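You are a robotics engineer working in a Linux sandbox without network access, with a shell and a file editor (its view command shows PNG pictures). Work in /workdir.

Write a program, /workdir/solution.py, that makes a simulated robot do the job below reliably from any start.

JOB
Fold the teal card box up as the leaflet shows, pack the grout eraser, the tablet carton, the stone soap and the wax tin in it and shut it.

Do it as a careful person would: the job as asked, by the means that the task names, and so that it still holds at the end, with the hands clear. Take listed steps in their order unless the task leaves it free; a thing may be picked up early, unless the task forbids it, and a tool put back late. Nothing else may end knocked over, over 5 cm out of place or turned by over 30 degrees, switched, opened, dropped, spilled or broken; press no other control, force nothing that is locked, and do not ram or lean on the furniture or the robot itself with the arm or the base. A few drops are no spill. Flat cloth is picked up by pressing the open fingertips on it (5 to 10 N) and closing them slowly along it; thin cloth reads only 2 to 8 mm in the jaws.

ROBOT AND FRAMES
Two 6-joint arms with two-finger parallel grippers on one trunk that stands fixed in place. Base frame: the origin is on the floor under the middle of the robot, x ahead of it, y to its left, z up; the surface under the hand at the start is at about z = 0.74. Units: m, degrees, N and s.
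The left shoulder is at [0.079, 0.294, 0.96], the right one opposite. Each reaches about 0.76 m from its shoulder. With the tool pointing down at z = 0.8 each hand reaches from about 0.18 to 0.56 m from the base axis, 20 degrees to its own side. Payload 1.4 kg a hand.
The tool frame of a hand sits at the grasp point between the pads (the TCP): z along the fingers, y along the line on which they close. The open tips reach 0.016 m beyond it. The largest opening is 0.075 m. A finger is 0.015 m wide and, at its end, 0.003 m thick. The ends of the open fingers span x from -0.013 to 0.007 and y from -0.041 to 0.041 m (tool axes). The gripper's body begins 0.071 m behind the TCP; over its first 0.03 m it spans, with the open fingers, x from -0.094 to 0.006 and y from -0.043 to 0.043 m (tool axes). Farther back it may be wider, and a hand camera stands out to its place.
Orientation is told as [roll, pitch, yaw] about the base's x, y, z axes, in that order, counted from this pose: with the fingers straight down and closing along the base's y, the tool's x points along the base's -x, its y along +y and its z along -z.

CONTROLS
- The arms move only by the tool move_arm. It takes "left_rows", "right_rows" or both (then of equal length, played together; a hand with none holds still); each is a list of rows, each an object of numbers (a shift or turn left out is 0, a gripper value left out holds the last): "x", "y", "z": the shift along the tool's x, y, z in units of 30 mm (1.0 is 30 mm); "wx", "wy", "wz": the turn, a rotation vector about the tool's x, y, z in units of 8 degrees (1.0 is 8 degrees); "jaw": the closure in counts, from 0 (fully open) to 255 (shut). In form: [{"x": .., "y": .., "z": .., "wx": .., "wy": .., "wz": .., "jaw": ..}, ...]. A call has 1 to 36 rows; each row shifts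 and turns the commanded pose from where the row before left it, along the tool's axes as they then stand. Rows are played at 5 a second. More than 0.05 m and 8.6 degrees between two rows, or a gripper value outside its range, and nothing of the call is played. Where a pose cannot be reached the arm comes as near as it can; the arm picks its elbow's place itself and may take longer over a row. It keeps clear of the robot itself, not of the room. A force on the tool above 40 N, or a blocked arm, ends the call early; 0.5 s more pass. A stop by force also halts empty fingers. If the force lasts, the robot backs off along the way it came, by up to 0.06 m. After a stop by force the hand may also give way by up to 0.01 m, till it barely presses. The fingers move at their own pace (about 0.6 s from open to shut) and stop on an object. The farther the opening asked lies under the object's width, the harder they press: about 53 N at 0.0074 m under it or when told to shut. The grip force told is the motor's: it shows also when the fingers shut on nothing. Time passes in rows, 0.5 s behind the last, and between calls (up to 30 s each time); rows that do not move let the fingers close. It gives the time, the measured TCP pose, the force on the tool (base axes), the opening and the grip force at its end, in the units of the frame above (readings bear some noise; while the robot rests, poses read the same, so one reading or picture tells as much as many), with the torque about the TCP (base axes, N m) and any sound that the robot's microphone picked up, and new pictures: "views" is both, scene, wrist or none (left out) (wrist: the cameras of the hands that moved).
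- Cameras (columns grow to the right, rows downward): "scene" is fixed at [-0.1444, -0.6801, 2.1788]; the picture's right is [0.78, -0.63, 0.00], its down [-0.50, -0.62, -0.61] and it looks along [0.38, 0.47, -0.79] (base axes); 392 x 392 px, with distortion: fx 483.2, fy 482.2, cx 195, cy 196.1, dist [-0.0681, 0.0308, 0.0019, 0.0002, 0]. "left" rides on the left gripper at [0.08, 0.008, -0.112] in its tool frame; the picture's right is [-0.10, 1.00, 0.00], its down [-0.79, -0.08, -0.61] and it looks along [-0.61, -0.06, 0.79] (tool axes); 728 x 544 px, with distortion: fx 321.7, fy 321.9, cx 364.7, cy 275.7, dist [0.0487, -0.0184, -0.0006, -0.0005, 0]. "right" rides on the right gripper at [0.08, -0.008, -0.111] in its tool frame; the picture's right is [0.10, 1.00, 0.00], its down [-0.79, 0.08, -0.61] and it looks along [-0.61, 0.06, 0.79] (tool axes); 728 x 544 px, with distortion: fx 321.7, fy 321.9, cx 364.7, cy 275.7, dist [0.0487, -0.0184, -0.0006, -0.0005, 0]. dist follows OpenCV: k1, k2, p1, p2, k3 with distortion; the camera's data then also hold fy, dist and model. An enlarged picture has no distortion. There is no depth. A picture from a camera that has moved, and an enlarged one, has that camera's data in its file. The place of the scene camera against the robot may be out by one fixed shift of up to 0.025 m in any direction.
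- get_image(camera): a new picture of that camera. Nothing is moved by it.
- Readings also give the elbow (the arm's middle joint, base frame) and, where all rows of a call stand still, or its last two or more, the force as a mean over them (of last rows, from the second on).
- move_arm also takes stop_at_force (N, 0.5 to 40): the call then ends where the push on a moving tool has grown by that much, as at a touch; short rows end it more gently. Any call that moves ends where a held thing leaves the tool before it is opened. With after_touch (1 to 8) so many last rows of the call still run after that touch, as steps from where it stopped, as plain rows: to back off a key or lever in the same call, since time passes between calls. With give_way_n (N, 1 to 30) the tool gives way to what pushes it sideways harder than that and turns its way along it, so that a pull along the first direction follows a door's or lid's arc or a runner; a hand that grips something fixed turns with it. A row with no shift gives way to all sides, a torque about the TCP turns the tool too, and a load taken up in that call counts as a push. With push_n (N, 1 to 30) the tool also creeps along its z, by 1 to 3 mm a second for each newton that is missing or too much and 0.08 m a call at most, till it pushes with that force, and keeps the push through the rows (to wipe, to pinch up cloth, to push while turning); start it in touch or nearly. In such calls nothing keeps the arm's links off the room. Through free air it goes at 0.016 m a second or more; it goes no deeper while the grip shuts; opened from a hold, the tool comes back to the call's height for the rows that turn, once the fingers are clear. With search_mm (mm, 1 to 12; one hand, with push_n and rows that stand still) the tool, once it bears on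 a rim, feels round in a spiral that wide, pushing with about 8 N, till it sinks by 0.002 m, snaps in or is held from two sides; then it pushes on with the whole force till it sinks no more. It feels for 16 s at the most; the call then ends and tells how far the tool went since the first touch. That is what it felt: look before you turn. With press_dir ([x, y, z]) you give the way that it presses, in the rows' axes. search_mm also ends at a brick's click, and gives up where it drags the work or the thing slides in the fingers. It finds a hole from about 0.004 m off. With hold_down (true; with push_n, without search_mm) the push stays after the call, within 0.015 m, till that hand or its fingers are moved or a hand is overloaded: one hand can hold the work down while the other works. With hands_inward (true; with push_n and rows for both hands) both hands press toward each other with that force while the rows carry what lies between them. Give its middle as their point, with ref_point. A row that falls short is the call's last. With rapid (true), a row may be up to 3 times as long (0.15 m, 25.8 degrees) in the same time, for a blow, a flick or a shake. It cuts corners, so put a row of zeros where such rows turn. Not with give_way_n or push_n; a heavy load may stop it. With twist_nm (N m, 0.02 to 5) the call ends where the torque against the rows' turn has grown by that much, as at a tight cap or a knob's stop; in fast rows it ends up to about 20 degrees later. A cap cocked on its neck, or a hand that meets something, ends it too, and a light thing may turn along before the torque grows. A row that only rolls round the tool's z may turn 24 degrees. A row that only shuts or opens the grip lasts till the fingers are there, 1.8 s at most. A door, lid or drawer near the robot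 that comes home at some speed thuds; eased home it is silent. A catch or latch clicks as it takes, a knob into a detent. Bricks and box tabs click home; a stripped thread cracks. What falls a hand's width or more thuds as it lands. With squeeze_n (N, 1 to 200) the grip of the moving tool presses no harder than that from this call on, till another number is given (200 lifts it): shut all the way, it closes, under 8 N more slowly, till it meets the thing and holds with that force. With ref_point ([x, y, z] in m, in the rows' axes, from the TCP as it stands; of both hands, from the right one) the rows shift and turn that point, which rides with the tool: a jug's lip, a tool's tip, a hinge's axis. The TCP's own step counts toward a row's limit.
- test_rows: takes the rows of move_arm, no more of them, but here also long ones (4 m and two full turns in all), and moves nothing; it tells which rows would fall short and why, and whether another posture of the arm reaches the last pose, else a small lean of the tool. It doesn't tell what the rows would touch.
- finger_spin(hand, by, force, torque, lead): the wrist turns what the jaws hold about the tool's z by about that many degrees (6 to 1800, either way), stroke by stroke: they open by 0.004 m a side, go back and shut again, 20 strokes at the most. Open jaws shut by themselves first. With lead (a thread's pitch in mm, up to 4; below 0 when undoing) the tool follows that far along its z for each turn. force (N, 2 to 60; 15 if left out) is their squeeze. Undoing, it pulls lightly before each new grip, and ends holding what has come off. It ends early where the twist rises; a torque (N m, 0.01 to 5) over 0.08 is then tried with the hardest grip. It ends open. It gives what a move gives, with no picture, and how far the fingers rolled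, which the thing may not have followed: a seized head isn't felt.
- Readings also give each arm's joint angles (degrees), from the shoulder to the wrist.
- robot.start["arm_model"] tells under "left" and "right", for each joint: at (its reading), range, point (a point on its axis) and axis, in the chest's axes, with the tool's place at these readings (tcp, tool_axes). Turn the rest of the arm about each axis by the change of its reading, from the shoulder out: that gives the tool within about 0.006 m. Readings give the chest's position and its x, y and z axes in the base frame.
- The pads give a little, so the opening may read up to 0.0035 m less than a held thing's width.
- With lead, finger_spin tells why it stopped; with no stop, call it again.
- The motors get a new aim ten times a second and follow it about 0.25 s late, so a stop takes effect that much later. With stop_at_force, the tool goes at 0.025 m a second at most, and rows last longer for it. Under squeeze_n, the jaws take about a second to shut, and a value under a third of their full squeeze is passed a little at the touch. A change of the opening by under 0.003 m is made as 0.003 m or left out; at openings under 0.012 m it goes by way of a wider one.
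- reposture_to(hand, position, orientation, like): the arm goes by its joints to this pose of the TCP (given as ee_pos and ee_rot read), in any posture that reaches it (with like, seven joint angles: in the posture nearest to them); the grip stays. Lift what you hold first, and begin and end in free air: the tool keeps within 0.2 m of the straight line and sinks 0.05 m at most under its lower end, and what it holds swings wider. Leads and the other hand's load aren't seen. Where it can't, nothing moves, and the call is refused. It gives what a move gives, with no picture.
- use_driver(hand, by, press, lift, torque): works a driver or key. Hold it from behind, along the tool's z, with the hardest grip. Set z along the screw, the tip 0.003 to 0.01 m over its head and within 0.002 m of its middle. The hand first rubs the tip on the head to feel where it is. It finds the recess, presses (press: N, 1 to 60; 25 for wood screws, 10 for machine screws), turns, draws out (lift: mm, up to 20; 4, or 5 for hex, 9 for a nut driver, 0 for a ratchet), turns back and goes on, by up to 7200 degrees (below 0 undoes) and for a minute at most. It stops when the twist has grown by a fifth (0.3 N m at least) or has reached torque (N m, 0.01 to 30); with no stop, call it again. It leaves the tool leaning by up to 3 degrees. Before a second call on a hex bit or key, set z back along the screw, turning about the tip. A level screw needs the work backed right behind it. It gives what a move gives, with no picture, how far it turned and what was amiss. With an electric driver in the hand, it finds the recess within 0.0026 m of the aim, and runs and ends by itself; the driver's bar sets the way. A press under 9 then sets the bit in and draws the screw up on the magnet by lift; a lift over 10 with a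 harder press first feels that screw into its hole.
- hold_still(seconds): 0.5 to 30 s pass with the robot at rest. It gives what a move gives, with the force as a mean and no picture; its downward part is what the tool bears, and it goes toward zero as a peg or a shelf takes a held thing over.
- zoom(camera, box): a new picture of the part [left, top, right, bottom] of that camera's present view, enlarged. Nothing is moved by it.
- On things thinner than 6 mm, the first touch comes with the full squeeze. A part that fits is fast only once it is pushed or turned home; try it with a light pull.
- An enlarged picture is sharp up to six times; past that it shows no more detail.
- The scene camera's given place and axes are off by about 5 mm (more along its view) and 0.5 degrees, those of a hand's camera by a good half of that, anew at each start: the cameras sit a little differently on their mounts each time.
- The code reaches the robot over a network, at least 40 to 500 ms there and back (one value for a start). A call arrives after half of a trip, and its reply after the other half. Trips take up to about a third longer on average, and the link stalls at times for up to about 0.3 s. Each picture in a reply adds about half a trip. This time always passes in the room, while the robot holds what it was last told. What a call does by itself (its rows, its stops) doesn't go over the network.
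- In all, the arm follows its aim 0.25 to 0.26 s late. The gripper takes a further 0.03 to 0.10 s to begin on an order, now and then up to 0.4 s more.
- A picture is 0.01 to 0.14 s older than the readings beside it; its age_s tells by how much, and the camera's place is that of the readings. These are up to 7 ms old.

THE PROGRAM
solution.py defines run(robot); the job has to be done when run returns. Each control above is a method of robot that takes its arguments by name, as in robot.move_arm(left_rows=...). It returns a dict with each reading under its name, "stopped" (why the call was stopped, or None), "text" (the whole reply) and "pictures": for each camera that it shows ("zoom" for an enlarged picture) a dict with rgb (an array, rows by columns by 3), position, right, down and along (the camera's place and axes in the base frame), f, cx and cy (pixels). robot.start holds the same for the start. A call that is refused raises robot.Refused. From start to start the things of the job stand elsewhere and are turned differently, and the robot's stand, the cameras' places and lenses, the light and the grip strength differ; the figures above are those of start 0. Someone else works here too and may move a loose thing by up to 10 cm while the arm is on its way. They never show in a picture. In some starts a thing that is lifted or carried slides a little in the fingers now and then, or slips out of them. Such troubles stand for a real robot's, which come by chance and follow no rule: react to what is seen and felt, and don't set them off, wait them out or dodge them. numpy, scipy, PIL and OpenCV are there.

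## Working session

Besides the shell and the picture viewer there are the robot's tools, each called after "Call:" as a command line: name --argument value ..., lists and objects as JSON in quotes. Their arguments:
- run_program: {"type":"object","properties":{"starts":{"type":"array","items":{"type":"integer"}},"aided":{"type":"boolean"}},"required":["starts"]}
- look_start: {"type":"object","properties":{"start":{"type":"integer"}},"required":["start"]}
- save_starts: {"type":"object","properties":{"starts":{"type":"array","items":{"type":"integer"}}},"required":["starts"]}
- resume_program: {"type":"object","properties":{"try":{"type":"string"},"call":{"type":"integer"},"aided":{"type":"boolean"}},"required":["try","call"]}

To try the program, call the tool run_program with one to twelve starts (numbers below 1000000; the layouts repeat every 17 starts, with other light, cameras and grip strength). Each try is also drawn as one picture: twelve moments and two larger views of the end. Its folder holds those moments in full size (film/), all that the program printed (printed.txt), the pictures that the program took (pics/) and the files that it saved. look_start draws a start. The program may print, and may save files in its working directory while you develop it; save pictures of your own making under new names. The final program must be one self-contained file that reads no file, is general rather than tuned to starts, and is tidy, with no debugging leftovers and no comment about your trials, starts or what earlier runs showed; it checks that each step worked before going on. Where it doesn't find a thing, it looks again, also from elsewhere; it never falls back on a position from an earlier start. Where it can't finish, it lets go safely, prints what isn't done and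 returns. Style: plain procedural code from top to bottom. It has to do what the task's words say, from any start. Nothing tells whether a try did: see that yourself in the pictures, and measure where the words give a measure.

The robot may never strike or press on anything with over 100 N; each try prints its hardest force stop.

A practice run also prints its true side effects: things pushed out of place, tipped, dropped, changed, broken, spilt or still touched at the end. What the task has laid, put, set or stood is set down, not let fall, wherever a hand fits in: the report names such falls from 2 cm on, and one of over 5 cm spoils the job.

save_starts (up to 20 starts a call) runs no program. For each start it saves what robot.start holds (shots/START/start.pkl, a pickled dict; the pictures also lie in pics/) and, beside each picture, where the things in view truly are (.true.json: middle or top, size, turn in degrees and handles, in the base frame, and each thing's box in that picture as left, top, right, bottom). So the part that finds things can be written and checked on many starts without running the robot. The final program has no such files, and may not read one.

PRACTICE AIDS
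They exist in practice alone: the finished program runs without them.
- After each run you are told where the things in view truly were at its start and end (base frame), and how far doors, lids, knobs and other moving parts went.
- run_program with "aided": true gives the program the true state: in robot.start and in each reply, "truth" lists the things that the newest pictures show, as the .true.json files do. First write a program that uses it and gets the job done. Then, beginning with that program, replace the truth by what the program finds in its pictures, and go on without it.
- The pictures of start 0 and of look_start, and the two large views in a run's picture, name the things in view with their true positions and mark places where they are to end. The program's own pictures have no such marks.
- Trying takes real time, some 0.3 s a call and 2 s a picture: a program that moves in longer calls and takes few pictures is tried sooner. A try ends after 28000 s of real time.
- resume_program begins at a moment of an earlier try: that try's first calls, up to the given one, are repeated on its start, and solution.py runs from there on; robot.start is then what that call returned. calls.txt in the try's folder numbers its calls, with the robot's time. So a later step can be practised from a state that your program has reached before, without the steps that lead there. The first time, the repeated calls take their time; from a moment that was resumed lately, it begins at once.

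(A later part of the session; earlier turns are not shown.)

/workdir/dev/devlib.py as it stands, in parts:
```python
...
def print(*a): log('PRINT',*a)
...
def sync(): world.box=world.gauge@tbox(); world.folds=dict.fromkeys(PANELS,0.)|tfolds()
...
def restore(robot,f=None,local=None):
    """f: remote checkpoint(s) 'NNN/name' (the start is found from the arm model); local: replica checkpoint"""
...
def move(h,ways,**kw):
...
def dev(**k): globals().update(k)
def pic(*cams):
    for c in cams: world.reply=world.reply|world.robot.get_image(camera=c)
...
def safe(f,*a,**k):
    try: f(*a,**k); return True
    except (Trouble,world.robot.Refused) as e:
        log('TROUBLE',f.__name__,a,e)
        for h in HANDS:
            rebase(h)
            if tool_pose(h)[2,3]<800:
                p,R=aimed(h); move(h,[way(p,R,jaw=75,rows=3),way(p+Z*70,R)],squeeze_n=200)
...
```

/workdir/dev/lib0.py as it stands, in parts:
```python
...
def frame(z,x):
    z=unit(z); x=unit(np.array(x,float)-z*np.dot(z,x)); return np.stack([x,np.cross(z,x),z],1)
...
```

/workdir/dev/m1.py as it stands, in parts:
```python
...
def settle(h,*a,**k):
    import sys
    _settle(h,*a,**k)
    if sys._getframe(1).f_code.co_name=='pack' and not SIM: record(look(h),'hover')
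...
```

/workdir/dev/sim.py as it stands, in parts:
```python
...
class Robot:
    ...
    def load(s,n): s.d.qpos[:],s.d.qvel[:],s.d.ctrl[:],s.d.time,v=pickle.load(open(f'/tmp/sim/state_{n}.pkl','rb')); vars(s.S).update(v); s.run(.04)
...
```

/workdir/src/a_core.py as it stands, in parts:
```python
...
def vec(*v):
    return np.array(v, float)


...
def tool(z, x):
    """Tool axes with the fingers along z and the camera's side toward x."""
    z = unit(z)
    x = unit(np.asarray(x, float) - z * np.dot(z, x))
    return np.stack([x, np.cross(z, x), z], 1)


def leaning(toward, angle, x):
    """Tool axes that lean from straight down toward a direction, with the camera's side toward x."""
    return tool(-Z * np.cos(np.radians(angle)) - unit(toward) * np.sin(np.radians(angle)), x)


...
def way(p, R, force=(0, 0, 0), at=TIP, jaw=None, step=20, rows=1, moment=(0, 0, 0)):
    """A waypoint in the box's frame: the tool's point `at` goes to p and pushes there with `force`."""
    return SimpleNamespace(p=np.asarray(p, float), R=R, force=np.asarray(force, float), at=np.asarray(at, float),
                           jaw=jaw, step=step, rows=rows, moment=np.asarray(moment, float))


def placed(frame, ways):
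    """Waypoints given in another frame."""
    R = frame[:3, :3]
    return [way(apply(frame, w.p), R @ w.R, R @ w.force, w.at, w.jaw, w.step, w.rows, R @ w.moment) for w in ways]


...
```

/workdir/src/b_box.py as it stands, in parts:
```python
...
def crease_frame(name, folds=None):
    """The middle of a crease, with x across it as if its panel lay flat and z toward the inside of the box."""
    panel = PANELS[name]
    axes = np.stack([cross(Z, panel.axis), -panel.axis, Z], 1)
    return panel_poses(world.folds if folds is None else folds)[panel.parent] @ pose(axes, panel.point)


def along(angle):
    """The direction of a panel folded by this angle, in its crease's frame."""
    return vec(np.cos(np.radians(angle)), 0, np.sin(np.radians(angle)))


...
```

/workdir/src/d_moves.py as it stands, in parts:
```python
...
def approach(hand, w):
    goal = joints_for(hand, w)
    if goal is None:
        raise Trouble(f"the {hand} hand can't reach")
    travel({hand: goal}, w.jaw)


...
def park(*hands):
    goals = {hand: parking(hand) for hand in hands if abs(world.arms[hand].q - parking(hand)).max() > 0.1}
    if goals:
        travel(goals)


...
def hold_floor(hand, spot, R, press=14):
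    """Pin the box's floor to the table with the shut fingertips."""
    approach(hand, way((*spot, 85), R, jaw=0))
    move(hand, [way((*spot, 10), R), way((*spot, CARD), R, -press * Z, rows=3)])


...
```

```bash
cd /workdir; cat dev/sim.py; cat dev/rep.sh dev/mk.sh dev/logs.sh; ls runs; tail -40 runs/035_start10/log.txt | cut -c1-260
```

```text
"""My own rough model of the robot and the box, for designing moves: python3 dev/sim.py START [x y yaw] [hinge=angle ...]"""
import sys,os,pickle,runpy,json,glob,time,numpy as np,mujoco,cv2
from scipy.spatial.transform import Rotation as Rot
OUT=os.environ.get('OUT','/tmp/sim'); os.makedirs(OUT,exist_ok=True); os.chdir(OUT); open('log.txt','w')
G=runpy.run_path(os.environ.get('SOL','/workdir/solution.py'))['run'].__globals__; g=type('g',(),G); W=G['world']
P=G['PANELS']; HANDS=G['HANDS']; chain=G['chain']; sag=G['sag']; pose=G['pose']; turn=G['turn']
LONG={'side-':'left side','side+':'right side','front ear-':'left front ear','front ear+':'right front ear','back ear-':'left back ear','back ear+':'right back ear','front':'front wall','top':'wall top','inner':'inner wall','back':'back wall','lid':'lid','flap':'lid flap','wing-':'left lid wing','wing+':'right lid wing'}
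LEN={'side':127,'front ear':40,'back ear':40,'front':175,'top':168,'inner':167,'back':173,'lid':165,'flap':154,'wing':110}
f=lambda v,s=1e-3:' '.join(f'{x*s:.6g}' for x in np.ravel(v))
quat=lambda R:f(Rot.from_matrix(R).as_quat()[[3,0,1,2]],1)
def build(st,things,box,err):
    assets=[]; act=[]; eq=[]
    def mesh(n,V,rgba,extra=''):
        assets.append(f'<mesh name="{n}" vertex="{f(V)}"/>'); return f'<geom name="{n}" type="mesh" mesh="{n}" rgba="{rgba}" {extra}/>'
    def bx(n,lo,hi,rgba,extra=''): lo,hi=np.array(lo,float),np.array(hi,float); return f'<geom name="{n}" type="box" pos="{f((lo+hi)/2)}" size="{f((hi-lo)/2)}" rgba="{rgba}" {extra}/>'
    arms={}; s=''
    for k,h in enumerate(HANDS):
        a=arms[h]=G['make_arm'](st,h); a.seat=np.eye(4); G['set_errors'](a,G['USUAL_ERRORS']+err[k]); prev=np.zeros(3); c=f'contype="{2<<k}" conaffinity="{1|(4>>k)}"'; dark='.25 .25 .28 1' if k==0 else '.35 .25 .25 1'
        for i in range(6):
            kp=G['STIFFNESS'][i]/1000
            s+=f'<body pos="{f(a.points[i]-prev)}" gravcomp="1"><inertial pos="0 0 0" mass="{[.2,.3,1.2,.8,.3,.3][i]}" diaginertia="1e-3 1e-3 1e-3"/><joint name="{h}{i}" axis="{f(a.axes[i],1)}" damping="{[5,5,5,1.2,1.2,1][i]}" armature="{[.03,.03,.03,.005,.005,.005][i]}" frictionloss="{kp*G["FRICTION_LAG"][i]*1.1}" solreffriction="0.004 1" solimpfriction=".99 .99 .001"/>'
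            if 0<i<5: s+=f'<geom name="{h[0]}.link{i}" type="capsule" fromto="0 0 0 {f(a.points[i+1]-a.points[i])}" size=".03" rgba=".8 .8 .8 1" {c}/>'
            act.append(f'<position joint="{h}{i}" kp="{kp}"/>'); prev=a.points[i]
        s+=f'<body name="{h}" pos="{f(a.home[:3,3]-prev)}" quat="{quat(a.home[:3,:3])}" gravcomp="1"><inertial pos="-.04 0 -.1" mass=".5" diaginertia="1e-3 1e-3 1e-3"/>'
        s+=bx(h[0]+'.body',(-96,-43,-100),(6,43,-68),dark,c)+bx(h[0]+'.cam',(62,-24,-135),(105,24,-98),dark,c)+bx(h[0]+'.arm',(0,-15,-125),(70,15,-108),dark,c)+f'<geom name="{h[0]}.motor" type="cylinder" fromto="-.0445 0 -.1 -.0445 0 -.15" size=".03" rgba="{dark}" {c}/>'
        for sg in (1,-1):
            n=h[0]+'.f'+'+-'[sg<0]; sec=lambda z,x0,x1,t:[(x,sg*y,z) for x in (x0,x1) for y in (0,t)]
            s+=f'<body gravcomp="1"><inertial pos="0 0 0" mass=".08" diaginertia="1e-4 1e-4 1e-4"/><joint name="{n}" type="slide" axis="0 {sg} 0" damping="30" armature=".5" frictionloss="1" range="0 .0375"/>'
            s+=mesh(n,sec(16,-7,4,2.2)+sec(-9,-29.5,4,7),dark,c+f' friction="{os.environ.get("PAD",.9)}" priority="1"')+mesh(n+'2',sec(-9,-29.5,4,7)+sec(-54,-70,6,26)+sec(-68,-80,6,26),dark,c+' friction=".6" priority="1"')+'</body>'
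        act.append(f'<position joint="{h[0]}.f+" kp="28800" forcerange="-106 106"/>'); eq.append(f'<joint joint1="{h[0]}.f+" joint2="{h[0]}.f-" solref=".004 1" solimp=".999 .999 .001"/>')
        s+='</body>'*7
    def panel(n,org):
        p=P[n]; o=np.zeros(3) if p.point is None else p.point; V=p.outline.copy(); col='.1 .6 .6 1' if n.rstrip('+-') in('floor','front','side','back','lid') else '.15 .75 .55 1'
        if n=='inner': V=V[[4,5,6,7]]
        if n=='floor': V=V*(0.985,0.98)
        area=cv2.contourArea(V.astype('float32')); m=area*0.55e-6*5
        t=f'<body name="{n}" pos="{f(o-org)}" gravcomp="0.8">' if p.parent else f'<body name="floor" pos="{f(box[:3,3])}" quat="{quat(box[:3,:3])}" gravcomp="0.8"><freejoint name="floor"/>'
        if p.parent: t+=f'<joint name="{n}" axis="{f(p.axis,1)}" stiffness="{LEN[n.rstrip("+-")]*0.047*57.3e-3}" damping=".004" armature="5e-5" range="-30 175"/>'
        t+=mesh(n,[np.r_[v,z]-o for v in V for z in (0,2.8)],col,f'mass="{m}"')
        return t+''.join(panel(c,o) for c in P if P[c].parent==n)+'</body>'
    s+=panel('floor',np.zeros(3))
    for t in things:
        if 'yaw' not in t or 'centre' not in t: continue
        n=t['name']; R=turn([0,0,t['yaw']]); z=np.array(t['size'])*1000; c=np.array(t['centre'])*1000
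        if 'tray' in n:
            s+=f'<body name="{n}" pos="{f((c[0],c[1],740))}" quat="{quat(R)}">'+bx('tray',(-85,-110,0),(85,110,4),'.5 .5 .5 1')+''.join(bx(f'tray{i}',lo+(0,),hi+(12,),'.5 .5 .5 1') for i,(lo,hi) in enumerate([((-85,-110),(-82,110)),((82,-110),(85,110)),((-85,-110),(85,-107)),((-85,107),(85,110))]))+'</body>'
        elif 'teal' not in n:
            s+=f'<body name="{n}" pos="{f((c[0],c[1],744.05+z[2]/2))}" quat="{quat(R)}"><freejoint/><geom name="{n}" mass=".04" rgba=".7 .4 .2 1" '+(f'type="cylinder" size="{f(z[1:]/2)}"' if 'tin' in n else f'type="box" size="{f(z/2)}"')+'/></body>'
    x=f'''<mujoco><option timestep=".002" integrator="implicitfast" cone="elliptic" impratio="10" iterations="30" tolerance="1e-6"><flag sleep="disable"/></option><default><geom friction="{os.environ.get('MU',.5)}" solref=".004 1" solimp=".98 .998 .0005"/></default><asset>{''.join(assets)}</asset><worldbody>
    <geom name="table" type="plane" pos="0 0 .74" size="2 2 .1" rgba=".8 .75 .65 1"/>{s}</worldbody><equality>{''.join(eq)}</equality><actuator>{''.join(act)}</actuator></mujoco>'''
    return mujoco.MjModel.from_xml_string(x),arms
class Robot:
    class Refused(Exception): pass
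    def __init__(s,n,box=None,folds={},seed=None):
        st=s.st=pickle.load(open(f'/workdir/shots/{n}/start.pkl','rb')); s.things={t['name']:t for p in glob.glob(f'/workdir/shots/{n}/pics/*.true.json') for t in json.load(open(p))['things']}
        b=s.things['teal card box']; box=box or (b['centre'][0]*1000,b['centre'][1]*1000,b['yaw'])
        err=np.zeros((2,17)) if seed is None else np.random.default_rng(seed).normal(size=(2,17))*np.r_[.1,.06,.08,.3,.3,.5,np.zeros(11)]
        s.m,s.arms=build(st,s.things.values(),pose(turn([0,0,box[2]]),(*box[:2],740)),err); m=s.m; d=s.d=mujoco.MjData(m); s.S=S=type(W)()
        s.hq=np.array([m.joint(n).qposadr[0] for n in LONG]); s.k0=m.jnt_stiffness.copy(); S.rest=np.array([folds.get(n,0.) for n in LONG],float); d.qpos[s.hq]=np.radians(S.rest); S.latched=False
        s.jq={h:m.joint(h+'0').qposadr[0]+np.arange(6) for h in HANDS}; s.ja={h:7*k+np.arange(6) for k,h in enumerate(HANDS)}; S.cmd={}; S.q={}; S.jaw={h:75. for h in HANDS}; S.sq={h:53 for h in HANDS}
        for h in HANDS:
            a=s.arms[h]; q=S.q[h]=np.radians(st[h+'_joint angles'])[[0,1,3,4,5,6]]; d.qpos[s.jq[h]]=d.ctrl[s.ja[h]]=q+sag(a,q)-a.zero; S.cmd[h]=chain(a.told,q)[0]
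            d.joint(h[0]+'.f+').qpos=d.joint(h[0]+'.f-').qpos=d.ctrl[s.ja[h][0]+6]=.0375
        s.snd=[]; s.seen={}; s.film=[]; s.run(.3); s.start=s.reply(None)|{k:st[k] for k in('arm_model','chest axes','chest position','pictures')}
    def save(s,n): pickle.dump((s.d.qpos.copy(),s.d.qvel.copy(),s.d.ctrl.copy(),s.d.time,vars(s.S)),open(f'/tmp/sim/state_{n}.pkl','wb'))
    def load(s,n): s.d.qpos[:],s.d.qvel[:],s.d.ctrl[:],s.d.time,v=pickle.load(open(f'/tmp/sim/state_{n}.pkl','rb')); vars(s.S).update(v); s.run(.04)
    def q(s,h): a=s.arms[h]; q=s.d.qpos[s.jq[h]]+a.zero; return q-sag(a,q)
    def wrench(s,h):
        T,p,ax=chain(s.arms[h],s.d.qpos[s.jq[h]]+s.arms[h].zero); J=np.hstack([np.cross(ax,T[:3,3]-p),ax]); tau=-G['STIFFNESS']*(s.d.ctrl[s.ja[h]]-s.d.qpos[s.jq[h]])+np.array([5,5,5,1.2,1.2,1])*1000*s.d.qvel[s.jq[h]]
        return np.r_[np.linalg.lstsq(J[:,:3],tau,rcond=1e-3)[0],0,0,0]
    def run(s,T,goal={}):
        m,d,S=s.m,s.d,s.S; n=max(1,round(T/.02)); c0=d.ctrl.copy()
        for i in range(n):
            for h in HANDS:
                if h in goal: d.ctrl[s.ja[h]]=c0[s.ja[h]]+(goal[h]-c0[s.ja[h]])*(i+1)/n
                j=s.ja[h][0]+6; d.ctrl[j]+=np.clip((S.jaw[h] if S.jaw[h]>.1 else -8)/2000-d.ctrl[j],-.00125,.00125); m.actuator_forcerange[j,0]=-2*S.sq[h]
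            th=np.degrees(d.qpos[s.hq]); e=np.maximum(25,.5*abs(th)); S.rest=np.clip(S.rest,th-e,th+e); S.rest+=np.where(th-S.rest>15,np.maximum(.6*th-S.rest,0),0)*.02/9
            m.qpos_spring[s.hq]=np.radians(S.rest); i_=list(LONG).index('inner'); m.jnt_stiffness[:]=s.k0
            tip=G['apply'](G['panel_poses'](dict(zip(LONG,th)))['inner'],(0,-164.6,1.4))
            if not S.latched and tip[1]<-58.5 and tip[2]<2.5 and th[i_]>45: S.latched=True; s.snd.append('click')
            if S.latched:
                for k in('front','top','inner'): m.jnt_stiffness[m.joint(k).id]=8; m.qpos_spring[m.joint(k).qposadr[0]]=np.pi/2
            mujoco.mj_step(m,d,10)
            for k,v in s.contacts().items(): s.seen[k]=max(v,s.seen.get(k,0))
    def contacts(s):
        o={}; d=s.d; F=d.efc_force; ad=d.contact.efc_address
        for (a,b),e in zip(d.contact.geom,ad):
            if e>=0 and F[e]>0.1: k=(a,b); o[k]=o.get(k,0)+F[e]
        return o
    def touch(s,ever=False):
        o=s.seen if ever else s.contacts(); N=lambda i:s.m.geom(i).name.replace('front ear','fe').replace('back ear','be').rstrip('2'); D={}
        for (a,b),v in o.items():
            if v>.6 and not(N(a) in('top','inner') and '.' not in N(b) and N(b)[:2] in('fe','si')) and N(b)!='tray' and not('table' in N(a) and '.' not in N(b)): k=N(a)+'/'+N(b); D[k]=max(v,D.get(k,0))
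        r=' '.join(f'{k}:{v:.0f}' for k,v in D.items()); s.seen={}; r+=''.join(f' {k}{v:.0f}' for k,v in s.flag.items())+(f' hh{s.hh:.0f}' if s.hh<60 else ''); s.hh=999; s.flag={}; return r
    def reply(s,stop):
        r={'stopped':stop,'text':'\n'.join([stop or '']+s.snd),'t':round(s.d.time,1),'pictures':{}}; s.snd=[]; T=[]
        for h in HANDS:
            q=s.q(h); X=chain(s.arms[h].told,q)[0]; w=s.wrench(h)
            r|={h+'_ee_pos':X[:3,3]/1000,h+'_ee_rot':Rot.from_matrix(X[:3,:3]@np.diag([-1,1,-1])).as_euler('xyz',degrees=True),h+'_joint angles':np.insert(np.degrees(q),2,0),h+'_opening':2*s.d.joint(h[0]+'.f+').qpos[0],h+'_gripper_force':abs(s.d.actuator_force[s.ja[h][0]+6])/2,h+'_force':w[:3],h+'_moment':w[3:]}
        for n,t in s.things.items():
            if n=='teal card box' or 'teal' not in n and 'yaw' in t and 'centre' in t:
                b=s.d.body('floor' if 'teal' in n else n); R=b.xmat.reshape(3,3); T.append(t|{'centre':b.xpos+(0,0,.001*('teal' in n)),'yaw':np.degrees(np.arctan2(R[1,0],R[0,0])),'tilt':round(np.degrees(np.arccos(min(1,R[2,2]))))})
        r['truth']=T+[{'name':'teal card box '+LONG[n],'now':np.degrees(s.d.qpos[j])} for n,j in zip(LONG,s.hq)]; return r
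    def move_arm(s,left_rows=(),right_rows=(),squeeze_n=None,**kw):
        S=s.S; rows={'left':left_rows,'right':right_rows}; stop=None; s.run(.2)
        for i in range(max(map(len,rows.values()))):
            goal={}
            for h,R in rows.items():
                if not R: continue
                r=R[i]; a=s.arms[h]; S.cmd[h]=S.cmd[h]@pose(turn([8*r.get(k,0) for k in('wx','wy','wz')]),[30*r.get(k,0) for k in 'xyz'])
                q,e=G['solve_joints'](a.told,S.cmd[h],S.q[h]); S.q[h]=q; goal[h]=q+sag(a,s.q(h))-a.zero
                if e>3: stop='out of reach'
                if 'jaw' in r: S.jaw[h]=75*(1-r['jaw']/255)
                if squeeze_n: S.sq[h]=min(53,squeeze_n)
            s.run(.2,goal); s.watch()
            if any(np.linalg.norm(s.wrench(h)[:3])>40 for h in goal): stop='force'
            if stop:
                for h in HANDS: q=S.q[h]=s.q(h); S.cmd[h]=chain(s.arms[h].told,q)[0]; s.d.ctrl[s.ja[h]]=s.d.qpos[s.jq[h]]
                break
        s.run(.5); return s.reply(stop)
    def watch(s):
        m,d=s.m,s.d; GG=[[i for i in range(m.ngeom) if m.geom(i).name.startswith(h[0]+'.')] for h in HANDS]
        if np.linalg.norm(d.body('left').xpos-d.body('right').xpos)<.4:
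            s.hh=min(s.hh,1000*min(mujoco.mj_geomDistance(m,d,a,b,.1,None) or 1 for a in GG[0] for b in GG[1]))
        for h in HANDS:
            b=d.body(h); T=pose(b.xmat.reshape(3,3),b.xpos*1000); mo,ca=G['apply'](T,[(-44.5,0,-125),(100,0,-112)])
            if mo[0]<230 and abs(mo[1])<460: s.flag[h[0]+'MOTOR']=min(s.flag.get(h[0]+'MOTOR',999),mo[0])
            if np.hypot(ca[0]-60,abs(ca[1])-300)<85 or ca[0]<160 and ca[2]<875: s.flag[h[0]+'CAM']=ca[0]
    hh=999; flag={}
    def quiet(s):
        if s.flag or s.hh<40: G['log']('   NEAR',s.flag,round(s.hh))
        s.touch(True)
    def hold_still(s,seconds): s.run(seconds); return s.reply(None)
    def get_image(s,camera): return {}
    def view(s,eye=(1,-.8,.7),at=(0,0,30),span=380,size=(400,300)):
        b=s.d.body('floor'); R=turn([0,0,np.degrees(np.arctan2(b.xmat[3],b.xmat[0]))]); z=-R@G['unit'](eye); x=G['unit'](np.cross(z,[0,0,1])); y=np.cross(z,x); o=b.xpos+R@at/1000-z*1.2; w,h=size
        u,v=np.meshgrid(np.arange(w)-w/2,np.arange(h)-h/2); V=z+(u[...,None]*x+v[...,None]*y)*span/1200/w; N=w*h; gid=np.zeros(N,'i4'); dist=np.zeros(N); nr=np.zeros(3*N)
        mujoco.mj_multiRay(s.m,s.d,o,V.ravel(),None,1,-1,gid,dist,nr,N,5.); sh=.55+.45*abs(nr.reshape(-1,3)@G['unit'](-z*.5+x*.4+(0,0,.8)))
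        im=(s.m.geom_rgba[gid,:3]*sh[:,None]*255).reshape(h,w,3); e=gid.reshape(h,w); im[1:,1:][(e[1:,1:]!=e[:-1,1:])|(e[1:,1:]!=e[1:,:-1])]*=.6; return im.astype('uint8')
    def snap(s,tag='',**k):
        im=s.view(**k); cv2.putText(im,tag,(4,14),0,.5,(0,0,0),1); s.film.append(im)
    def reel(s):
        F=s.film; c=min(4,len(F)); F=F+[F[0]*0]*(-len(F)%c); cv2.imwrite('/workdir/dev/o.png',np.vstack([np.hstack(F[i:i+c]) for i in range(0,len(F),c)])[...,::-1])
if __name__=='__main__':
    A=sys.argv[2:]; kv=dict((a.split('=')[0].replace('fe','front ear').replace('be','back ear'),float(a.split('=')[1])) for a in A if '=' in a); box=[float(a) for a in A if '=' not in a]; seed=kv.pop('seed',None)
    r=Robot(int(sys.argv[1]),box,kv,seed and int(seed)); G['SIM']=r; t0=time.time()
    try: G['run'](r)
    finally:
        if r.film: r.reel()
        print(open('log.txt').read(),f'sim {r.d.time:.0f} s real {time.time()-t0:.0f} s')
#!/bin/bash
# rep.sh experiment [sim args]
cd /workdir; dev/mk.sh $1; shift; timeout 550 python3 dev/sim.py ${@:-1 335 340 -82} 2>&1 | sed -E 's/ (stone soap|wax tin|grout eraser|tablet carton)\/floor:[0-9]+//g; s/ w-[23] g[23][0-9]//; s/ front\/fe.:[0-9]+//g; s/ z-?0 t0//' | cut -c1-${W:-220}
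#!/bin/bash
cd /workdir; cat src/[a-y]_*.py dev/devlib.py "$@" > solution.py; python3 -m py_compile solution.py
#!/bin/bash
# logs.sh RUN [grep pattern] [width]
date; for R in /workdir/runs/$1*; do echo "== $(basename $R)"; grep -E "${2:-.}" $R/log.txt | cut -c1-${3:-170}; grep -A12 Traceback $R/printed.txt | tail -4; done
002_start1
003_start7
004_start1
005_start1
006_start6
007_start6
008_start6
009_start6
010_start6
011_start6
012_start6
013_start6
014_start6
015_start6
016_start2
016_start6
016_start8
017_start6
018_start6
019_start6
020_start6
021_start6
022_start6
023_start6
024_start6
025_start6
026_start6
027_start6
028_start6
029_start6
030_start6
031_start6
032_start6
033_start0
033_start10
033_start13
033_start3
033_start7
033_start8
034_start9
035_start0
035_start1
035_start10
035_start13
035_start2
035_start6
035_start7
035_start8
48 pry l [65 0 3] e[-4 -5 -5] r[-1 1 -1] F[0 0 16] w50 g0 | box -1,1,-1 z0 t0 side+:38 | 
49 pry l [65 0 48] e[0 0 2] r[0 0 0] F[-1 0 -2] w74 g0 | box -2,1,-1 z1 t0 side+:25 | 
  SURVEY [358. 338.] -87 box -2,1,-1 z1 t0 side+:25 t 73.7 n 51
53 bend l [72 0 17] e[3 5 7] r[0 -2 1] F[-2 0 9] w2 g50 | box 13,2,1 z0 t0 side+:135 | 
55 bend l [101 0 80] e[1 1 1] r[0 0 0] F[1 0 -2] w30 g0 | box 14,1,1 z1 t0 side+:80 | 
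  SURVEY [360. 324.] -86 box 14,1,1 z1 t0 side+:80 t 103.6 n 57
59 pry l [-99 0 7] e[2 -1 -1] r[0 0 0] F[1 0 0] w74 g0 | box 0,0,-0 z1 t0 side+:80 | 
61 pry l [-99 0 1] e[-3 1 -1] r[0 0 0] F[-1 2 17] w67 g10 | box -1,0,-0 z0 t0 side+:80 | 
62 pry l [-63 0 3] e[5 2 -9] r[0 -1 1] F[-1 1 16] w39 g0 | box 8,1,1 z0 t0 side-:27 side+:80 | 
63 pry l [-63 0 48] e[2 1 1] r[0 0 0] F[1 -1 -1] w75 g0 | box 13,-1,2 z1 t0 side-:27 side+:80 | 
  SURVEY [360. 311.] -84 box 13,-1,2 z1 t0 side-:27 side+:80 t 120.8 n 65
67 bend l [-72 0 17] e[0 3 3] r[0 1 -1] F[1 0 5] w2 g50 | box -1,3,0 z0 t0 side-:134 side+:80 | 
69 bend l [-101 0 80] e[0 2 2] r[0 0 0] F[0 1 -1] w30 g0 | box -2,4,0 z1 t0 side-:80 side+:80 | 
  SURVEY [364. 313.] -84 box -2,4,0 z1 t0 side-:80 side+:80 t 150.4 n 71
CKPT raise_sides 71 t 150.4 real 331
73 take l [-89 0 15] e[2 -3 -2] r[0 0 0] F[0 -1 2] w2 g50 | box 3,1,1 z1 t0 side-:80 side+:80 | 
74 carry l [-89 0 15] e[-2 0 1] r[0 0 0] F[2 0 -2] w2 g50 | box -5,4,1 z1 t1 side-:79 side+:80 | 
75 let_go l [-100 0 79] e[2 1 1] r[0 0 0] F[1 0 -1] w36 g0 | box -5,4,1 z1 t0 side-:79 side+:80 | 
  SURVEY [424. 293.] 0 box -5,4,1 z1 t0 side-:79 side+:80 t 161.7 n 77
79 hold_floor r [0 -145 3] e[-8 -1 0] r[-1 2 1] F[-2 -4 17] w0 g34 | box -0,1,0 z1 t0 side-:79 side+:80 | 
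81 pinch_flat l [60 -21 46] e[16 -10 7] r[-2 -4 -1] F[-1 -1 1] w33 g0 | box -20,8,8 z1 t0 side-:79 fe+:5 side+:100 | 
82 pinch_flat l [89 -21 43] e[3 0 -1] r[0 -1 0] F[1 0 1] w0 g38 | box -20,8,8 z0 t0 side-:79 fe+:3 side+:80 | 
84 pinch_flat l [84 8 107] e[1 -2 0] r[0 0 0] F[0 -1 -1] w34 g0 | box -23,8,9 z1 t0 front:-2 side-:79 fe+:3 side+:80 | 
86 pinch_flat l [-60 -21 46] e[-15 -12 -1] r[-4 3 -1] F[-4 -3 1] w34 g0 | box 13,14,-1 z0 t0 fe-:5 side-:102 fe+:3 side+:80 | 
87 pinch_flat l [-89 -21 43] e[-4 -2 0] r[-1 1 0] F[0 0 0] w0 g24 | box 13,14,-1 z1 t0 side-:81 fe+:3 side+:80 | 
89 pinch_flat l [-84 8 107] e[2 -1 3] r[0 0 0] F[0 -1 0] w34 g0 | box 16,14,-2 z1 t0 side-:80 fe+:3 side+:80 | 
90 lift_off r [0 -145 85] e[-7 3 1] r[0 1 0] F[-1 0 -2] w0 g34 | box 16,14,-2 z1 t0 side-:80 fe+:3 side+:80 | 
  SURVEY [440. 307.] -2 box 16,14,-2 z1 t0 side-:80 fe+:3? side+:80 t 196.4 n 93
95 hold_floor r [0 -145 3] e[-9 -1 -1] r[-1 2 1] F[-2 -4 17] w0 g34 | box -0,0,-0 z1 t0 side-:80 fe+:3 side+:80 | 
PRINT Trouble with the front ears: the left hand can't reach
  SURVEY [429. 258.] -5 box -9,-49,-3 z1 t0 side-:79 fe+:3? side+:79 t 206.8 n 99
101 take l [-89 0 15] e[-1 4 -4] r[0 1 1] F[0 1 2] w2 g50 | box -4,2,1 z1 t0 side-:80 fe+:3? side+:79 | 
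102 carry l [-89 0 15] e[-2 1 -2] r[0 0 0] F[2 0 -2] w2 g50 | box -5,-4,1 z1 t0 side-:79 fe+:3? side+:79 | 
103 let_go l [-101 0 79] e[1 1 1] r[0 0 0] F[0 0 -2] w36 g0 | box -5,-4,1 z1 t0 side-:79 fe+:3? side+:79 | 
  SURVEY [424. 285.] 0 box -5,-4,1 z1 t0 side-:79 fe+:3 side+:79 t 217.3 n 105
   TEXT stopped in row 7 (right hand): the arm was blocked (hand on something outside); the commanded pose is now the measured one
107 hold_floor r [0 -145 3] e[-7 -31 3] r[-1 7 -1] F[0 -2 4] w0 g34 | box -0,-0,0 z1 t0 side-:79 fe+:3 side+:79 | 
PRINT Trouble with the front ears: stopped in row 7 (right hand): the arm was blocked (hand on something outside); the commanded pose is now the measured one
  SURVEY [424. 285.] 0 box -0,-0,0 z1 t0 side-:79 fe+:3 side+:79 t 228.1 n 111
FAILED the front ears
```

View /workdir/runs/035_start10/film/09_174s.png

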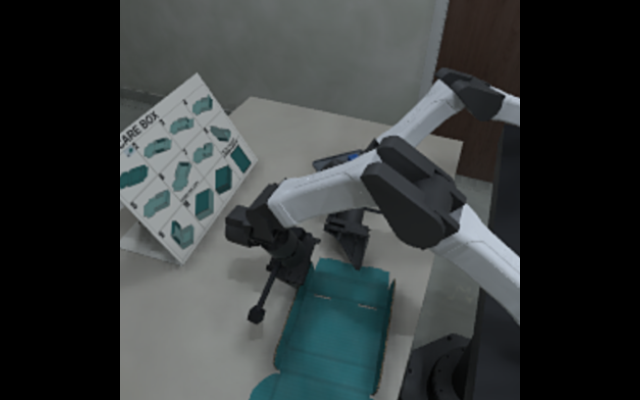

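```bash
cd /workdir; cat > dev/n1.py <<'EOF'
def run(robot):
    restore(robot,'035_start10/n77'); sync()
    dev(SPLIT=1)
    park('left')
    hold_floor('right',(0,-145),leaning(-Y,45,-X))
    name='front ear+'; frame=crease_frame(name); up=np.sign(frame[2,1])*Y
    R=frame[:3,:3].T@leaning(-X,10,-X)
    # low push far from the crease
    P=lambda x,h,z: way(vec(x,0,z)+(h-23.5)*up,R,jaw=0)
    approach('left',placed(frame,[P(42,70,-18)])[0])
    move('left',placed(frame,[P(42,12,-18)])); settle('left')
    move('left',placed(frame,[P(42,12,-4),P(42,12,4),P(41,12,12)])); pic('right')
    move('left',placed(frame,[P(38,12,22),P(32,12,32),P(22,12,40)])); pic('right')
    move('left',placed(frame,[P(42,12,4),P(42,12,-18),P(42,80,-18)]))
    sync()
    # grip and turn
    name='front ear-'; frame=crease_frame(name); up=np.sign(frame[2,1])*Y
    def G(a,h=22,**k): return way(along(a)*24+(h-23.5)*up,tool(-up,-along(a)),**k)
    approach('left',placed(frame,[G(0,80,jaw=30)])[0])
    move('left',placed(frame,[G(0),G(0,jaw=0,rows=3)]))
    for a in (15,30,50,70,90):
        if not safe(move,'left',placed(frame,[G(a-10),G(a)])[1:]): return
    pic('right')
    move('left',placed(frame,[G(60),G(60,jaw=30,rows=3),G(60,90)]))
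EOF
W=200 dev/rep.sh dev/n1.py 1 424 293 0 side+=80 side-=80
```

```text
3 hold_floor r [0 -145 10] e[-2 -1 -4] r[0 1 0] F[-1 -2 2] | box -0,-0,-0 side-:80 side+:80 | 
4 hold_floor r [0 -145 3] e[-2 -2 1] r[0 1 0] F[-3 -5 18] w-2 g40 | box -0,0,0 side-:80 side+:80 | r.f+/inner:16
6 run l [106 -105 10] e[-1 0 -2] r[0 0 0] F[1 0 2] | box -0,0,0 side-:80 fe+:2 side+:81 | r.f+/inner:17 l.f+/fe+:1 hh28
8 run l [93 -105 13] e[4 -1 2] r[0 -1 0] F[3 0 -3] | box -0,0,0 side-:80 fe+:11 side+:85 | l.f+/fe+:1 r.f+/inner:16 hh27
9 run l [85 -105 14] e[6 -1 2] r[0 -1 0] F[4 0 -3] | box -0,0,0 side-:80 fe+:18 side+:87 | l.f+/fe+:2 r.f+/inner:16 hh27
10 run l [77 -104 15] e[7 -2 3] r[0 -1 0] F[4 -1 -3] | box -0,0,0 side-:80 fe+:25 side+:88 | l.f+/fe+:3 r.f+/inner:16 hh27
12 run l [67 -101 17] e[7 -3 3] r[0 -1 0] F[4 -1 -3] | box -0,0,0 side-:80 fe+:36 side+:88 | l.f+/fe+:3 r.f+/inner:16 hh28
13 run l [57 -95 19] e[7 -1 2] r[0 -1 0] F[4 -1 -3] | box -0,0,0 side-:80 fe+:53 side+:87 | l.f+/fe+:2 r.f+/inner:16 hh33
14 run l [49 -85 20] e[6 -4 2] r[-1 -1 0] F[4 -1 -3] | box -0,0,0 side-:80 fe+:66 side+:86 | l.f+/fe+:3 r.f+/inner:16 hh41
16 run l [85 -105 14] e[0 0 0] r[0 0 0] F[-2 1 3] | box -0,0,0 side-:80 fe+:35 side+:80 | l.f+/fe+:2 r.f+/inner:16 hh27
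17 run l [106 -105 10] e[0 1 0] r[0 0 0] F[-3 0 3] | box -0,0,0 side-:80 fe+:34 side+:80 | r.f+/inner:16 hh25
18 run l [118 -105 77] e[1 0 2] r[0 0 0] F[-2 0 1] | box -0,0,0 side-:80 fe+:34 side+:80 | r.f+/inner:16 hh27
20 run l [-90 -87 23] e[-1 1 -1] r[0 0 0] F[0 -1 3] w30 g0 | box -0,0,0 side-:80 fe+:34 side+:80 | r.f+/inner:16 hh27
21 run l [-90 -87 23] e[2 -3 -1] r[0 0 -1] F[0 -1 3] w-1 g51 | box 2,1,-0 z1 t1 front:-3 inner:2 side-:80 fe+:34 side+:80 | r.f+/inner:24 l.f+/fe-:55 l.f-/fe-:48 hh28
22 safe l [-84 -86 24] e[3 -3 0] r[-1 0 0] F[-2 0 3] w0 g53 | box 2,3,-2 z2 t0 front:-4 inner:2 fe-:16 side-:80 fe+:34 side+:80 | l.f+/fe-:49 l.f-/fe-:63 r.f+/inner:34 hh21
23 safe l [-79 -84 25] e[1 0 0] r[0 0 0] F[-2 1 3] w1 g53 | box -2,6,-2 z4 t2 back:-2 fe-:33 side-:81 fe+:34 side+:80 | l.f+/fe-:68 l.f-/fe-:64 r.f+/inner:44 hh18
24 safe l [-72 -79 26] e[0 0 0] r[0 0 0] F[-2 1 4] w3 g53 | box -6,5,-1 z1 t1 fe-:51 side-:82 fe+:34 side+:80 | l.f+/fe-:72 l.f-/fe-:77 r.f+/inner:35 hh25
25 safe l [-68 -72 27] e[0 2 1] r[0 0 0] F[-2 1 5] w3 g53 | box -8,5,-0 z1 t1 fe-:70 side-:81 fe+:34 side+:80 | l.f+/fe-:77 l.f-/fe-:76 r.f+/inner:39 hh37
26 safe l [-67 -63 27] e[-1 2 1] r[0 0 0] F[2 0 -3] w3 g53 | box -9,4,1 fe-:89 side-:82 fe+:34 side+:80 | l.f+/fe-:75 l.f-/fe-:77 r.f+/inner:29 hh49
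28 run l [-70 -75 27] e[-2 0 0] r[0 0 0] F[-1 0 4] w3 g53 | box -8,4,1 z2 t1 back:-2 fe-:59 side-:83 fe+:34 side+:80 | l.f+/fe-:75 l.f-/fe-:77 r.f+/inner:41 hh37
29 run l [-70 -75 27] e[-1 0 0] r[0 0 -1] F[-1 0 4] w30 g0 | box -8,5,1 fe-:45 side-:80 fe+:34 side+:80 | l.f+/fe-:73 l.f-/fe-:71 r.f+/inner:29 hh37
30 run l [-82 -75 94] e[1 0 1] r[0 0 0] F[0 1 -3] w30 g0 | box -8,5,1 fe-:45 side-:80 fe+:34 side+:80 | r.f+/inner:18 hh43
 sim 38 s real 5 s
```

```bash
cd /workdir; dev/mk.sh dev/n1.py
```

```text
(no output)
```

Call:
resume_program --try "035_start10" --call 77 --aided true

```text
start 10: the program ran to its end; ended at 201 s after 33 calls; force stops 0; side effects: box inner is still touched; picture: runs/036_start10/film.png
truly, at the start (base frame, m): teal card box middle [0.511, 0.164, 0.741], turned -72.0 degrees; grout eraser middle [0.542, -0.214, 0.753], turned 136.0 degrees; teal card box inside top [0.512, 0.164, 0.743], turned -72.0 degrees; tablet carton middle [0.519, -0.093, 0.753], turned 136.0 degrees; stone soap middle [0.47, -0.145, 0.753], turned 136.0 degrees; wax tin middle [0.591, -0.162, 0.753], turned 46.0 degrees; teal card box inner wall middle [0.377, 0.119, 0.741], turned to 0.0 degrees (shut 90.0, open 0.0); teal card box wall top middle [0.402, 0.127, 0.741], turned to -0.0 degrees (shut 90.0, open 0.0); teal card box front wall middle [0.426, 0.135, 0.741], turned to -0.0 degrees (shut 90.0, open 0.0); teal card box right front ear middle [0.458, 0.031, 0.741], turned to -0.0 degrees (shut 90.0, open 0.0); teal card box left front ear middle [0.389, 0.238, 0.741], turned to -0.0 degrees (shut 90.0, open 0.0); teal card box right side middle [0.545, 0.06, 0.741], turned to 0.0 degrees (shut 90.0, open 0.0);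 teal card box left side middle [0.476, 0.267, 0.741], turned to 0.0 degrees (shut 90.0, open 0.0); teal card box back wall middle [0.596, 0.192, 0.741], turned to -0.0 degrees (shut 90.0, open 0.0); teal card box right back ear middle [0.629, 0.088, 0.741], turned to 0.0 degrees (shut 90.0, open 0.0); teal card box left back ear middle [0.56, 0.295, 0.741], turned to 0.0 degrees (shut 90.0, open 0.0)
truly, at the end (base frame, m): teal card box middle [0.419, 0.295, 0.742], turned 2.0 degrees; grout eraser middle [0.542, -0.214, 0.753], turned 136.0 degrees; teal card box inside top [0.419, 0.297, 0.743], turned 2.0 degrees; teal card box inner wall middle [0.424, 0.155, 0.741], turned to 0.3 degrees (shut 90.0, open 0.0); teal card box wall top middle [0.423, 0.18, 0.741], turned to -0.2 degrees (shut 90.0, open 0.0); teal card box front wall middle [0.422, 0.206, 0.742], turned to -0.1 degrees (shut 90.0, open 0.0); teal card box left front ear middle [0.351, 0.209, 0.768], turned to 44.2 degrees (shut 90.0, open 0.0); teal card box left side middle [0.328, 0.292, 0.764], turned to 78.8 degrees (shut 90.0, open 0.0); teal card box right front ear middle [0.507, 0.207, 0.765], turned to 10.8 degrees (shut 90.0, open 0.0); teal card box right side middle [0.509, 0.298, 0.764], turned to 80.2 degrees (shut 90.0, open 0.0); teal card box left back ear middle [0.325, 0.381, 0.764], turned to -0.2 degrees (shut 90.0, open 0.0); teal card box back wall middle [0.416, 0.385, 0.742], turned to -0.2 degrees (shut 90.0, open 0.0); teal card box right back ear middle [0.507, 0.387, 0.764], turned to -0.8 degrees (shut 90.0, open 0.0); teal card box left lid wing middle [0.315, 0.468, 0.742], turned to 0.1 degrees (shut 90.0, open 0.0); teal card box lid middle [0.413, 0.469,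 0.742], turned to 0.2 degrees (shut 90.0, open 0.0); grey goods tray middle [0.53, -0.154, 0.746], turned 46.0 degrees
truly, parts that move: teal card box inner wall turns from 90 (shut) to 0 (open) degrees: 0 at the start, 0 to 3.4 on the way, 0.3 at the end; teal card box wall top turns from 90 (shut) to 0 (open) degrees: -0 at the start, -0.2 to 2.2 on the way, -0.2 at the end; teal card box front wall turns from 90 (shut) to 0 (open) degrees: -0 at the start, -7.6 to 0.8 on the way, -0.1 at the end; teal card box right front ear turns from 90 (shut) to 0 (open) degrees: -0 at the start, -0.8 to 27.9 on the way, 10.8 at the end; teal card box left front ear turns from 90 (shut) to 0 (open) degrees: -0 at the start, -0.1 to 90.1 on the way, 44.2 at the end; teal card box right side turns from 90 (shut) to 0 (open) degrees: 0 at the start, 0 to 134.9 on the way, 80.2 at the end; teal card box left side turns from 90 (shut) to 0 (open) degrees: 0 at the start, 0 to 134.3 on the way, 78.8 at the end; teal card box back wall turns from 90 (shut) to 0 (open) degrees: -0 at the start, -0.4 to 1.9 on the way, -0.2 at the end
```

```bash
cd /workdir; cat runs/036_start10/log.txt | cut -c1-200; ls runs/036_start10/pics
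```

```text
80 hold_floor r [0 -145 10] e[-5 0 -1] r[0 1 0] F[-4 -4 1] w0 g34 | box -1,-0,0 z1 t0 side-:79 side+:80 | 
81 hold_floor r [0 -145 3] e[-6 -1 0] r[0 2 0] F[-3 -4 16] w0 g34 | box -0,1,0 z1 t0 side-:79 side+:80 | 
83 run l [106 -105 10] e[3 -2 -3] r[0 0 0] F[0 0 2] w0 g38 | box -0,1,0 z1 t0 side-:79 fe+:3 side+:80 | 
88 run l [93 -105 12] e[6 0 1] r[0 -1 0] F[5 -1 -1] w0 g38 | box -0,1,0 z1 t0 side-:79 fe+:10 side+:90 | 
89 run l [85 -105 14] e[6 0 0] r[0 -1 0] F[6 -1 -1] w0 g38 | box -0,1,0 z1 t0 side-:79 fe+:14 side+:96 | 
90 run l [77 -104 15] e[9 -1 0] r[-1 -2 0] F[4 0 0] w0 g37 | box -0,1,0 z1 t0 side-:79 fe+:17 side+:100 | 
92 run l [67 -101 17] e[13 -3 2] r[-1 -3 0] F[5 -2 0] w0 g38 | box -0,1,0 z2 t1 front:-4 inner:2 side-:79 fe+:20 side+:104 | 
93 run l [57 -95 19] e[19 -6 2] r[-1 -4 0] F[5 -3 -2] w0 g38 | box -1,1,0 z2 t2 front:-6 inner:3 side-:79 fe+:22 side+:107 top:2 | 
94 run l [49 -85 20] e[22 -10 4] r[-2 -5 0] F[5 -2 -2] w0 g37 | box -5,2,2 z3 t2 back:2 front:-8 inner:3 side-:79 fe+:28 side+:106 top:2 | 
96 run l [85 -105 14] e[3 1 0] r[-1 -1 0] F[-2 1 -1] w0 g38 | box -5,2,2 z1 t0 side-:79 fe+:16 side+:93 | 
97 run l [106 -105 10] e[0 0 -1] r[0 0 0] F[-6 1 1] w0 g37 | box -5,2,2 z1 t0 side-:79 fe+:11 side+:80 | 
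98 run l [119 -105 77] e[1 -1 -1] r[0 0 0] F[-3 1 -1] w0 g38 | box -5,2,2 z1 t0 side-:79 fe+:11 side+:80 | 
100 run l [-91 -87 23] e[0 1 -2] r[0 0 0] F[-1 0 2] w30 g0 | box 0,0,0 z1 t0 side-:79 fe+:11 side+:80 | 
101 run l [-91 -87 23] e[3 1 -1] r[0 0 0] F[-1 -1 3] w2 g50 | box 0,0,0 z0 t0 side-:79 fe+:11 side+:80 | 
102 safe l [-84 -86 24] e[3 0 -1] r[1 0 0] F[-2 3 -1] w2 g50 | box 0,0,0 z1 t0 fe-:15 side-:79 fe+:11 side+:80 | 
103 safe l [-79 -84 25] e[3 1 -1] r[1 0 -1] F[-1 2 -1] w2 g50 | box 0,0,0 z1 t0 fe-:30 side-:79 fe+:11 side+:80 | 
104 safe l [-72 -79 26] e[3 1 -1] r[1 0 -1] F[-2 1 0] w2 g51 | box 0,0,0 z2 t1 fe-:50 side-:79 fe+:11 side+:80 | 
105 safe l [-68 -72 27] e[4 1 0] r[1 0 -1] F[1 2 2] w2 g50 | box 0,0,0 z1 t1 fe-:70 side-:79 fe+:11 side+:80 | 
106 safe l [-67 -63 27] e[4 3 0] r[1 -1 0] F[3 0 -1] w2 g50 | box 0,0,0 z1 t1 fe-:90 side-:78 fe+:11 side+:80 | 
108 run l [-70 -75 27] e[4 1 0] r[1 0 0] F[0 1 -1] w2 g50 | box 0,0,0 z1 t0 fe-:61 side-:79 fe+:11 side+:80 | 
109 run l [-70 -75 27] e[3 1 0] r[1 0 0] F[-1 1 0] w30 g0 | box 0,0,0 z1 t0 fe-:44 side-:79 fe+:11 side+:80 | 
110 run l [-83 -75 94] e[1 -1 0] r[0 0 0] F[-1 1 -2] w30 g0 | box 0,0,0 z1 t0 fe-:44 side-:79 fe+:11 side+:80 | 
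097_left.json
097_left.png
113_right.json
113_right.png
117_right.json
117_right.png
131_right.json
131_right.png
```

```bash
cd /workdir; cat dev/laydata.py dev/reach.py; python3 - <<'EOF'
import json,glob
for n in range(17):
    T={t['name']:t for p in glob.glob(f'shots/{n}/pics/*.true.json') for t in json.load(open(p))['things']}
    if n==0: print(list(T))
    print(n,[(k[:6],[round(c*1000) for c in t.get('centre',t.get('top',[]))[:2]],t.get('yaw')) for k,t in T.items() if 'tray' in k or 'leaf' in k or 'easel' in k or k=='teal card box'])
EOF
grep -h "robot's body" runs/035*/log.txt | cut -c1-250 | sort | uniq -c | sort -rn | head -5
```

```text
import json,glob,numpy as np
def layout(s):
    T={t['name']:t for p in glob.glob(f'/workdir/shots/{s}/pics/*.true.json') for t in json.load(open(p))['things']}
    return {n:(t['centre'][0]*1000,t['centre'][1]*1000,t['yaw']) for n,t in T.items() if 'centre' in t and 'yaw' in t}
if __name__=='__main__':
  for s in range(7,17):
    L=layout(s); x,y,a=L.get('grey goods tray',(0,0,0)); c,sn=np.cos(np.radians(a)),np.sin(np.radians(a))
    C=sorted([(round(x+u*c-v*sn),round(y+u*sn+v*c)) for u in(-85,85) for v in(-110,110)],key=lambda p:-p[1])[:2]
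    print(s,C,' '.join(f"{n.split()[1][:4]}({p[0]:.0f},{p[1]:.0f},{p[2]:.0f}|R{np.hypot(p[0]-60,p[1]+300):.0f})" for n,p in sorted(L.items()) if 'teal' not in n and 'tray' not in n and 'leaf' not in n))
import runpy,pickle,numpy as np
G=runpy.run_path('/workdir/solution.py')['run'].__globals__; globals().update({k:v for k,v in G.items() if k[0]!='_'})
class R: start=pickle.load(open('/workdir/shots/6/start.pkl','rb'))
begin(R)
def ok(h,box,ws,margin=3):
    a=world.arms[h]; q=a.zero; Q=[]
    for w in ws:
        Rr=box[:3,:3]@w.R; q,e=solve_joints(a,pose(Rr,apply(box,w.p)-Rr@w.at),q,60,np.radians(margin)); Q.append(np.degrees(q))
        if e>0.5 or not np.radians(22)<q[2]<np.radians(150): return None
    return np.array(Q)
def B(x,y,yaw): return pose(turn(Z*yaw),(x,y,740))
def J(h,box,w):
    a=world.arms[h]; L=a.limits.copy(); a.limits=np.radians([[-170,170],[-88,118],[2,175],[-170,170],[-30,210],[-270,270]]); R=box[:3,:3]@w.R
    q,e=solve_joints(a,pose(R,apply(box,w.p)-R@w.at),a.zero,100); a.limits=L; T=chain(a,q)[0]
    return ' '.join(f'{x:4.0f}'+('!' if not l[0]+.05<np.radians(x)<l[1]-.05 else ' ') for x,l in zip(np.degrees(q),L))+f' e{e:.0f} mot{apply(T,(-44.5,0,-125))[0]:.0f} cam{apply(T,(100,0,-112)).round()}'
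['teal card box', 'grout eraser', 'teal card box inside', 'tablet carton', 'stone soap', 'wax tin', 'teal card box front wall', 'teal card box wall top', 'teal card box right front ear', 'teal card box right side', 'teal card box inner wall', 'grey goods tray', 'teal card box back wall', 'teal card box left front ear', 'teal card box left side', 'teal card box right back ear']
0 [('teal c', [411, 209], -112.0), ('grey g', [425, -96], 169.0)]
1 [('teal c', [420, 203], -64.0), ('grey g', [522, -135], 85.0)]
2 [('teal c', [368, 155], -112.0), ('grey g', [483, -176], 46.0)]
3 [('teal c', [356, 309], -6.0), ('grey g', [389, 12], -59.0)]
4 [('teal c', [412, 160], -108.0), ('grey g', [374, -142], 23.0)]
5 [('teal c', [415, 184], -37.0), ('grey g', [448, -173], -22.0)]
6 [('teal c', [367, -4], -111.0), ('grey g', [510, -297], -99.0)]
7 [('teal c', [403, 191], -11.0)]
8 [('teal c', [413, 131], 2.0), ('grey g', [481, -266], -130.0)]
9 [('teal c', [437, 148], -102.0), ('grey g', [415, -231], -42.0)]
10 [('teal c', [511, 164], -72.0)]
11 [('teal c', [435, 204], -50.0), ('grey g', [433, -123], -41.0)]
12 [('teal c', [414, 162], 29.0), ('grey g', [319, -133], -36.0)]
13 [('teal c', [477, 55], 54.0), ('grey g', [516, -278], 52.0)]
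14 [('teal c', [358, 127], 0.0), ('grey g', [417, -181], 107.0)]
15 [('teal c', [504, 168], -43.0), ('grey g', [459, -104], 93.0)]
16 [('teal c', [440, 210], -42.0), ('grey g', [346, -93], -175.0)]
     16    TEXT left hand out of reach, approached as far as the arm can: row 3 (row 3: the arm would meet the robot's body; short by 0.009 m and 1.0 degrees)
      9    TEXT left hand out of reach, approached as far as the arm can: row 3 (row 3: the arm would meet the robot's body; short by 0.008 m and 1.0 degrees)
      6    TEXT left hand out of reach, approached as far as the arm can: row 3 (row 3: the arm would meet the robot's body; short by 0.007 m and 1.0 degrees)
      5    TEXT left hand out of reach, approached as far as the arm can: row 3 (row 3: the arm would meet the robot's body; short by 0.005 m and 1.0 degrees)
      4    TEXT left hand out of reach, approached as far as the arm can: row 3 (row 3: the arm would meet the robot's body; short by 0.006 m and 1.0 degrees)
```

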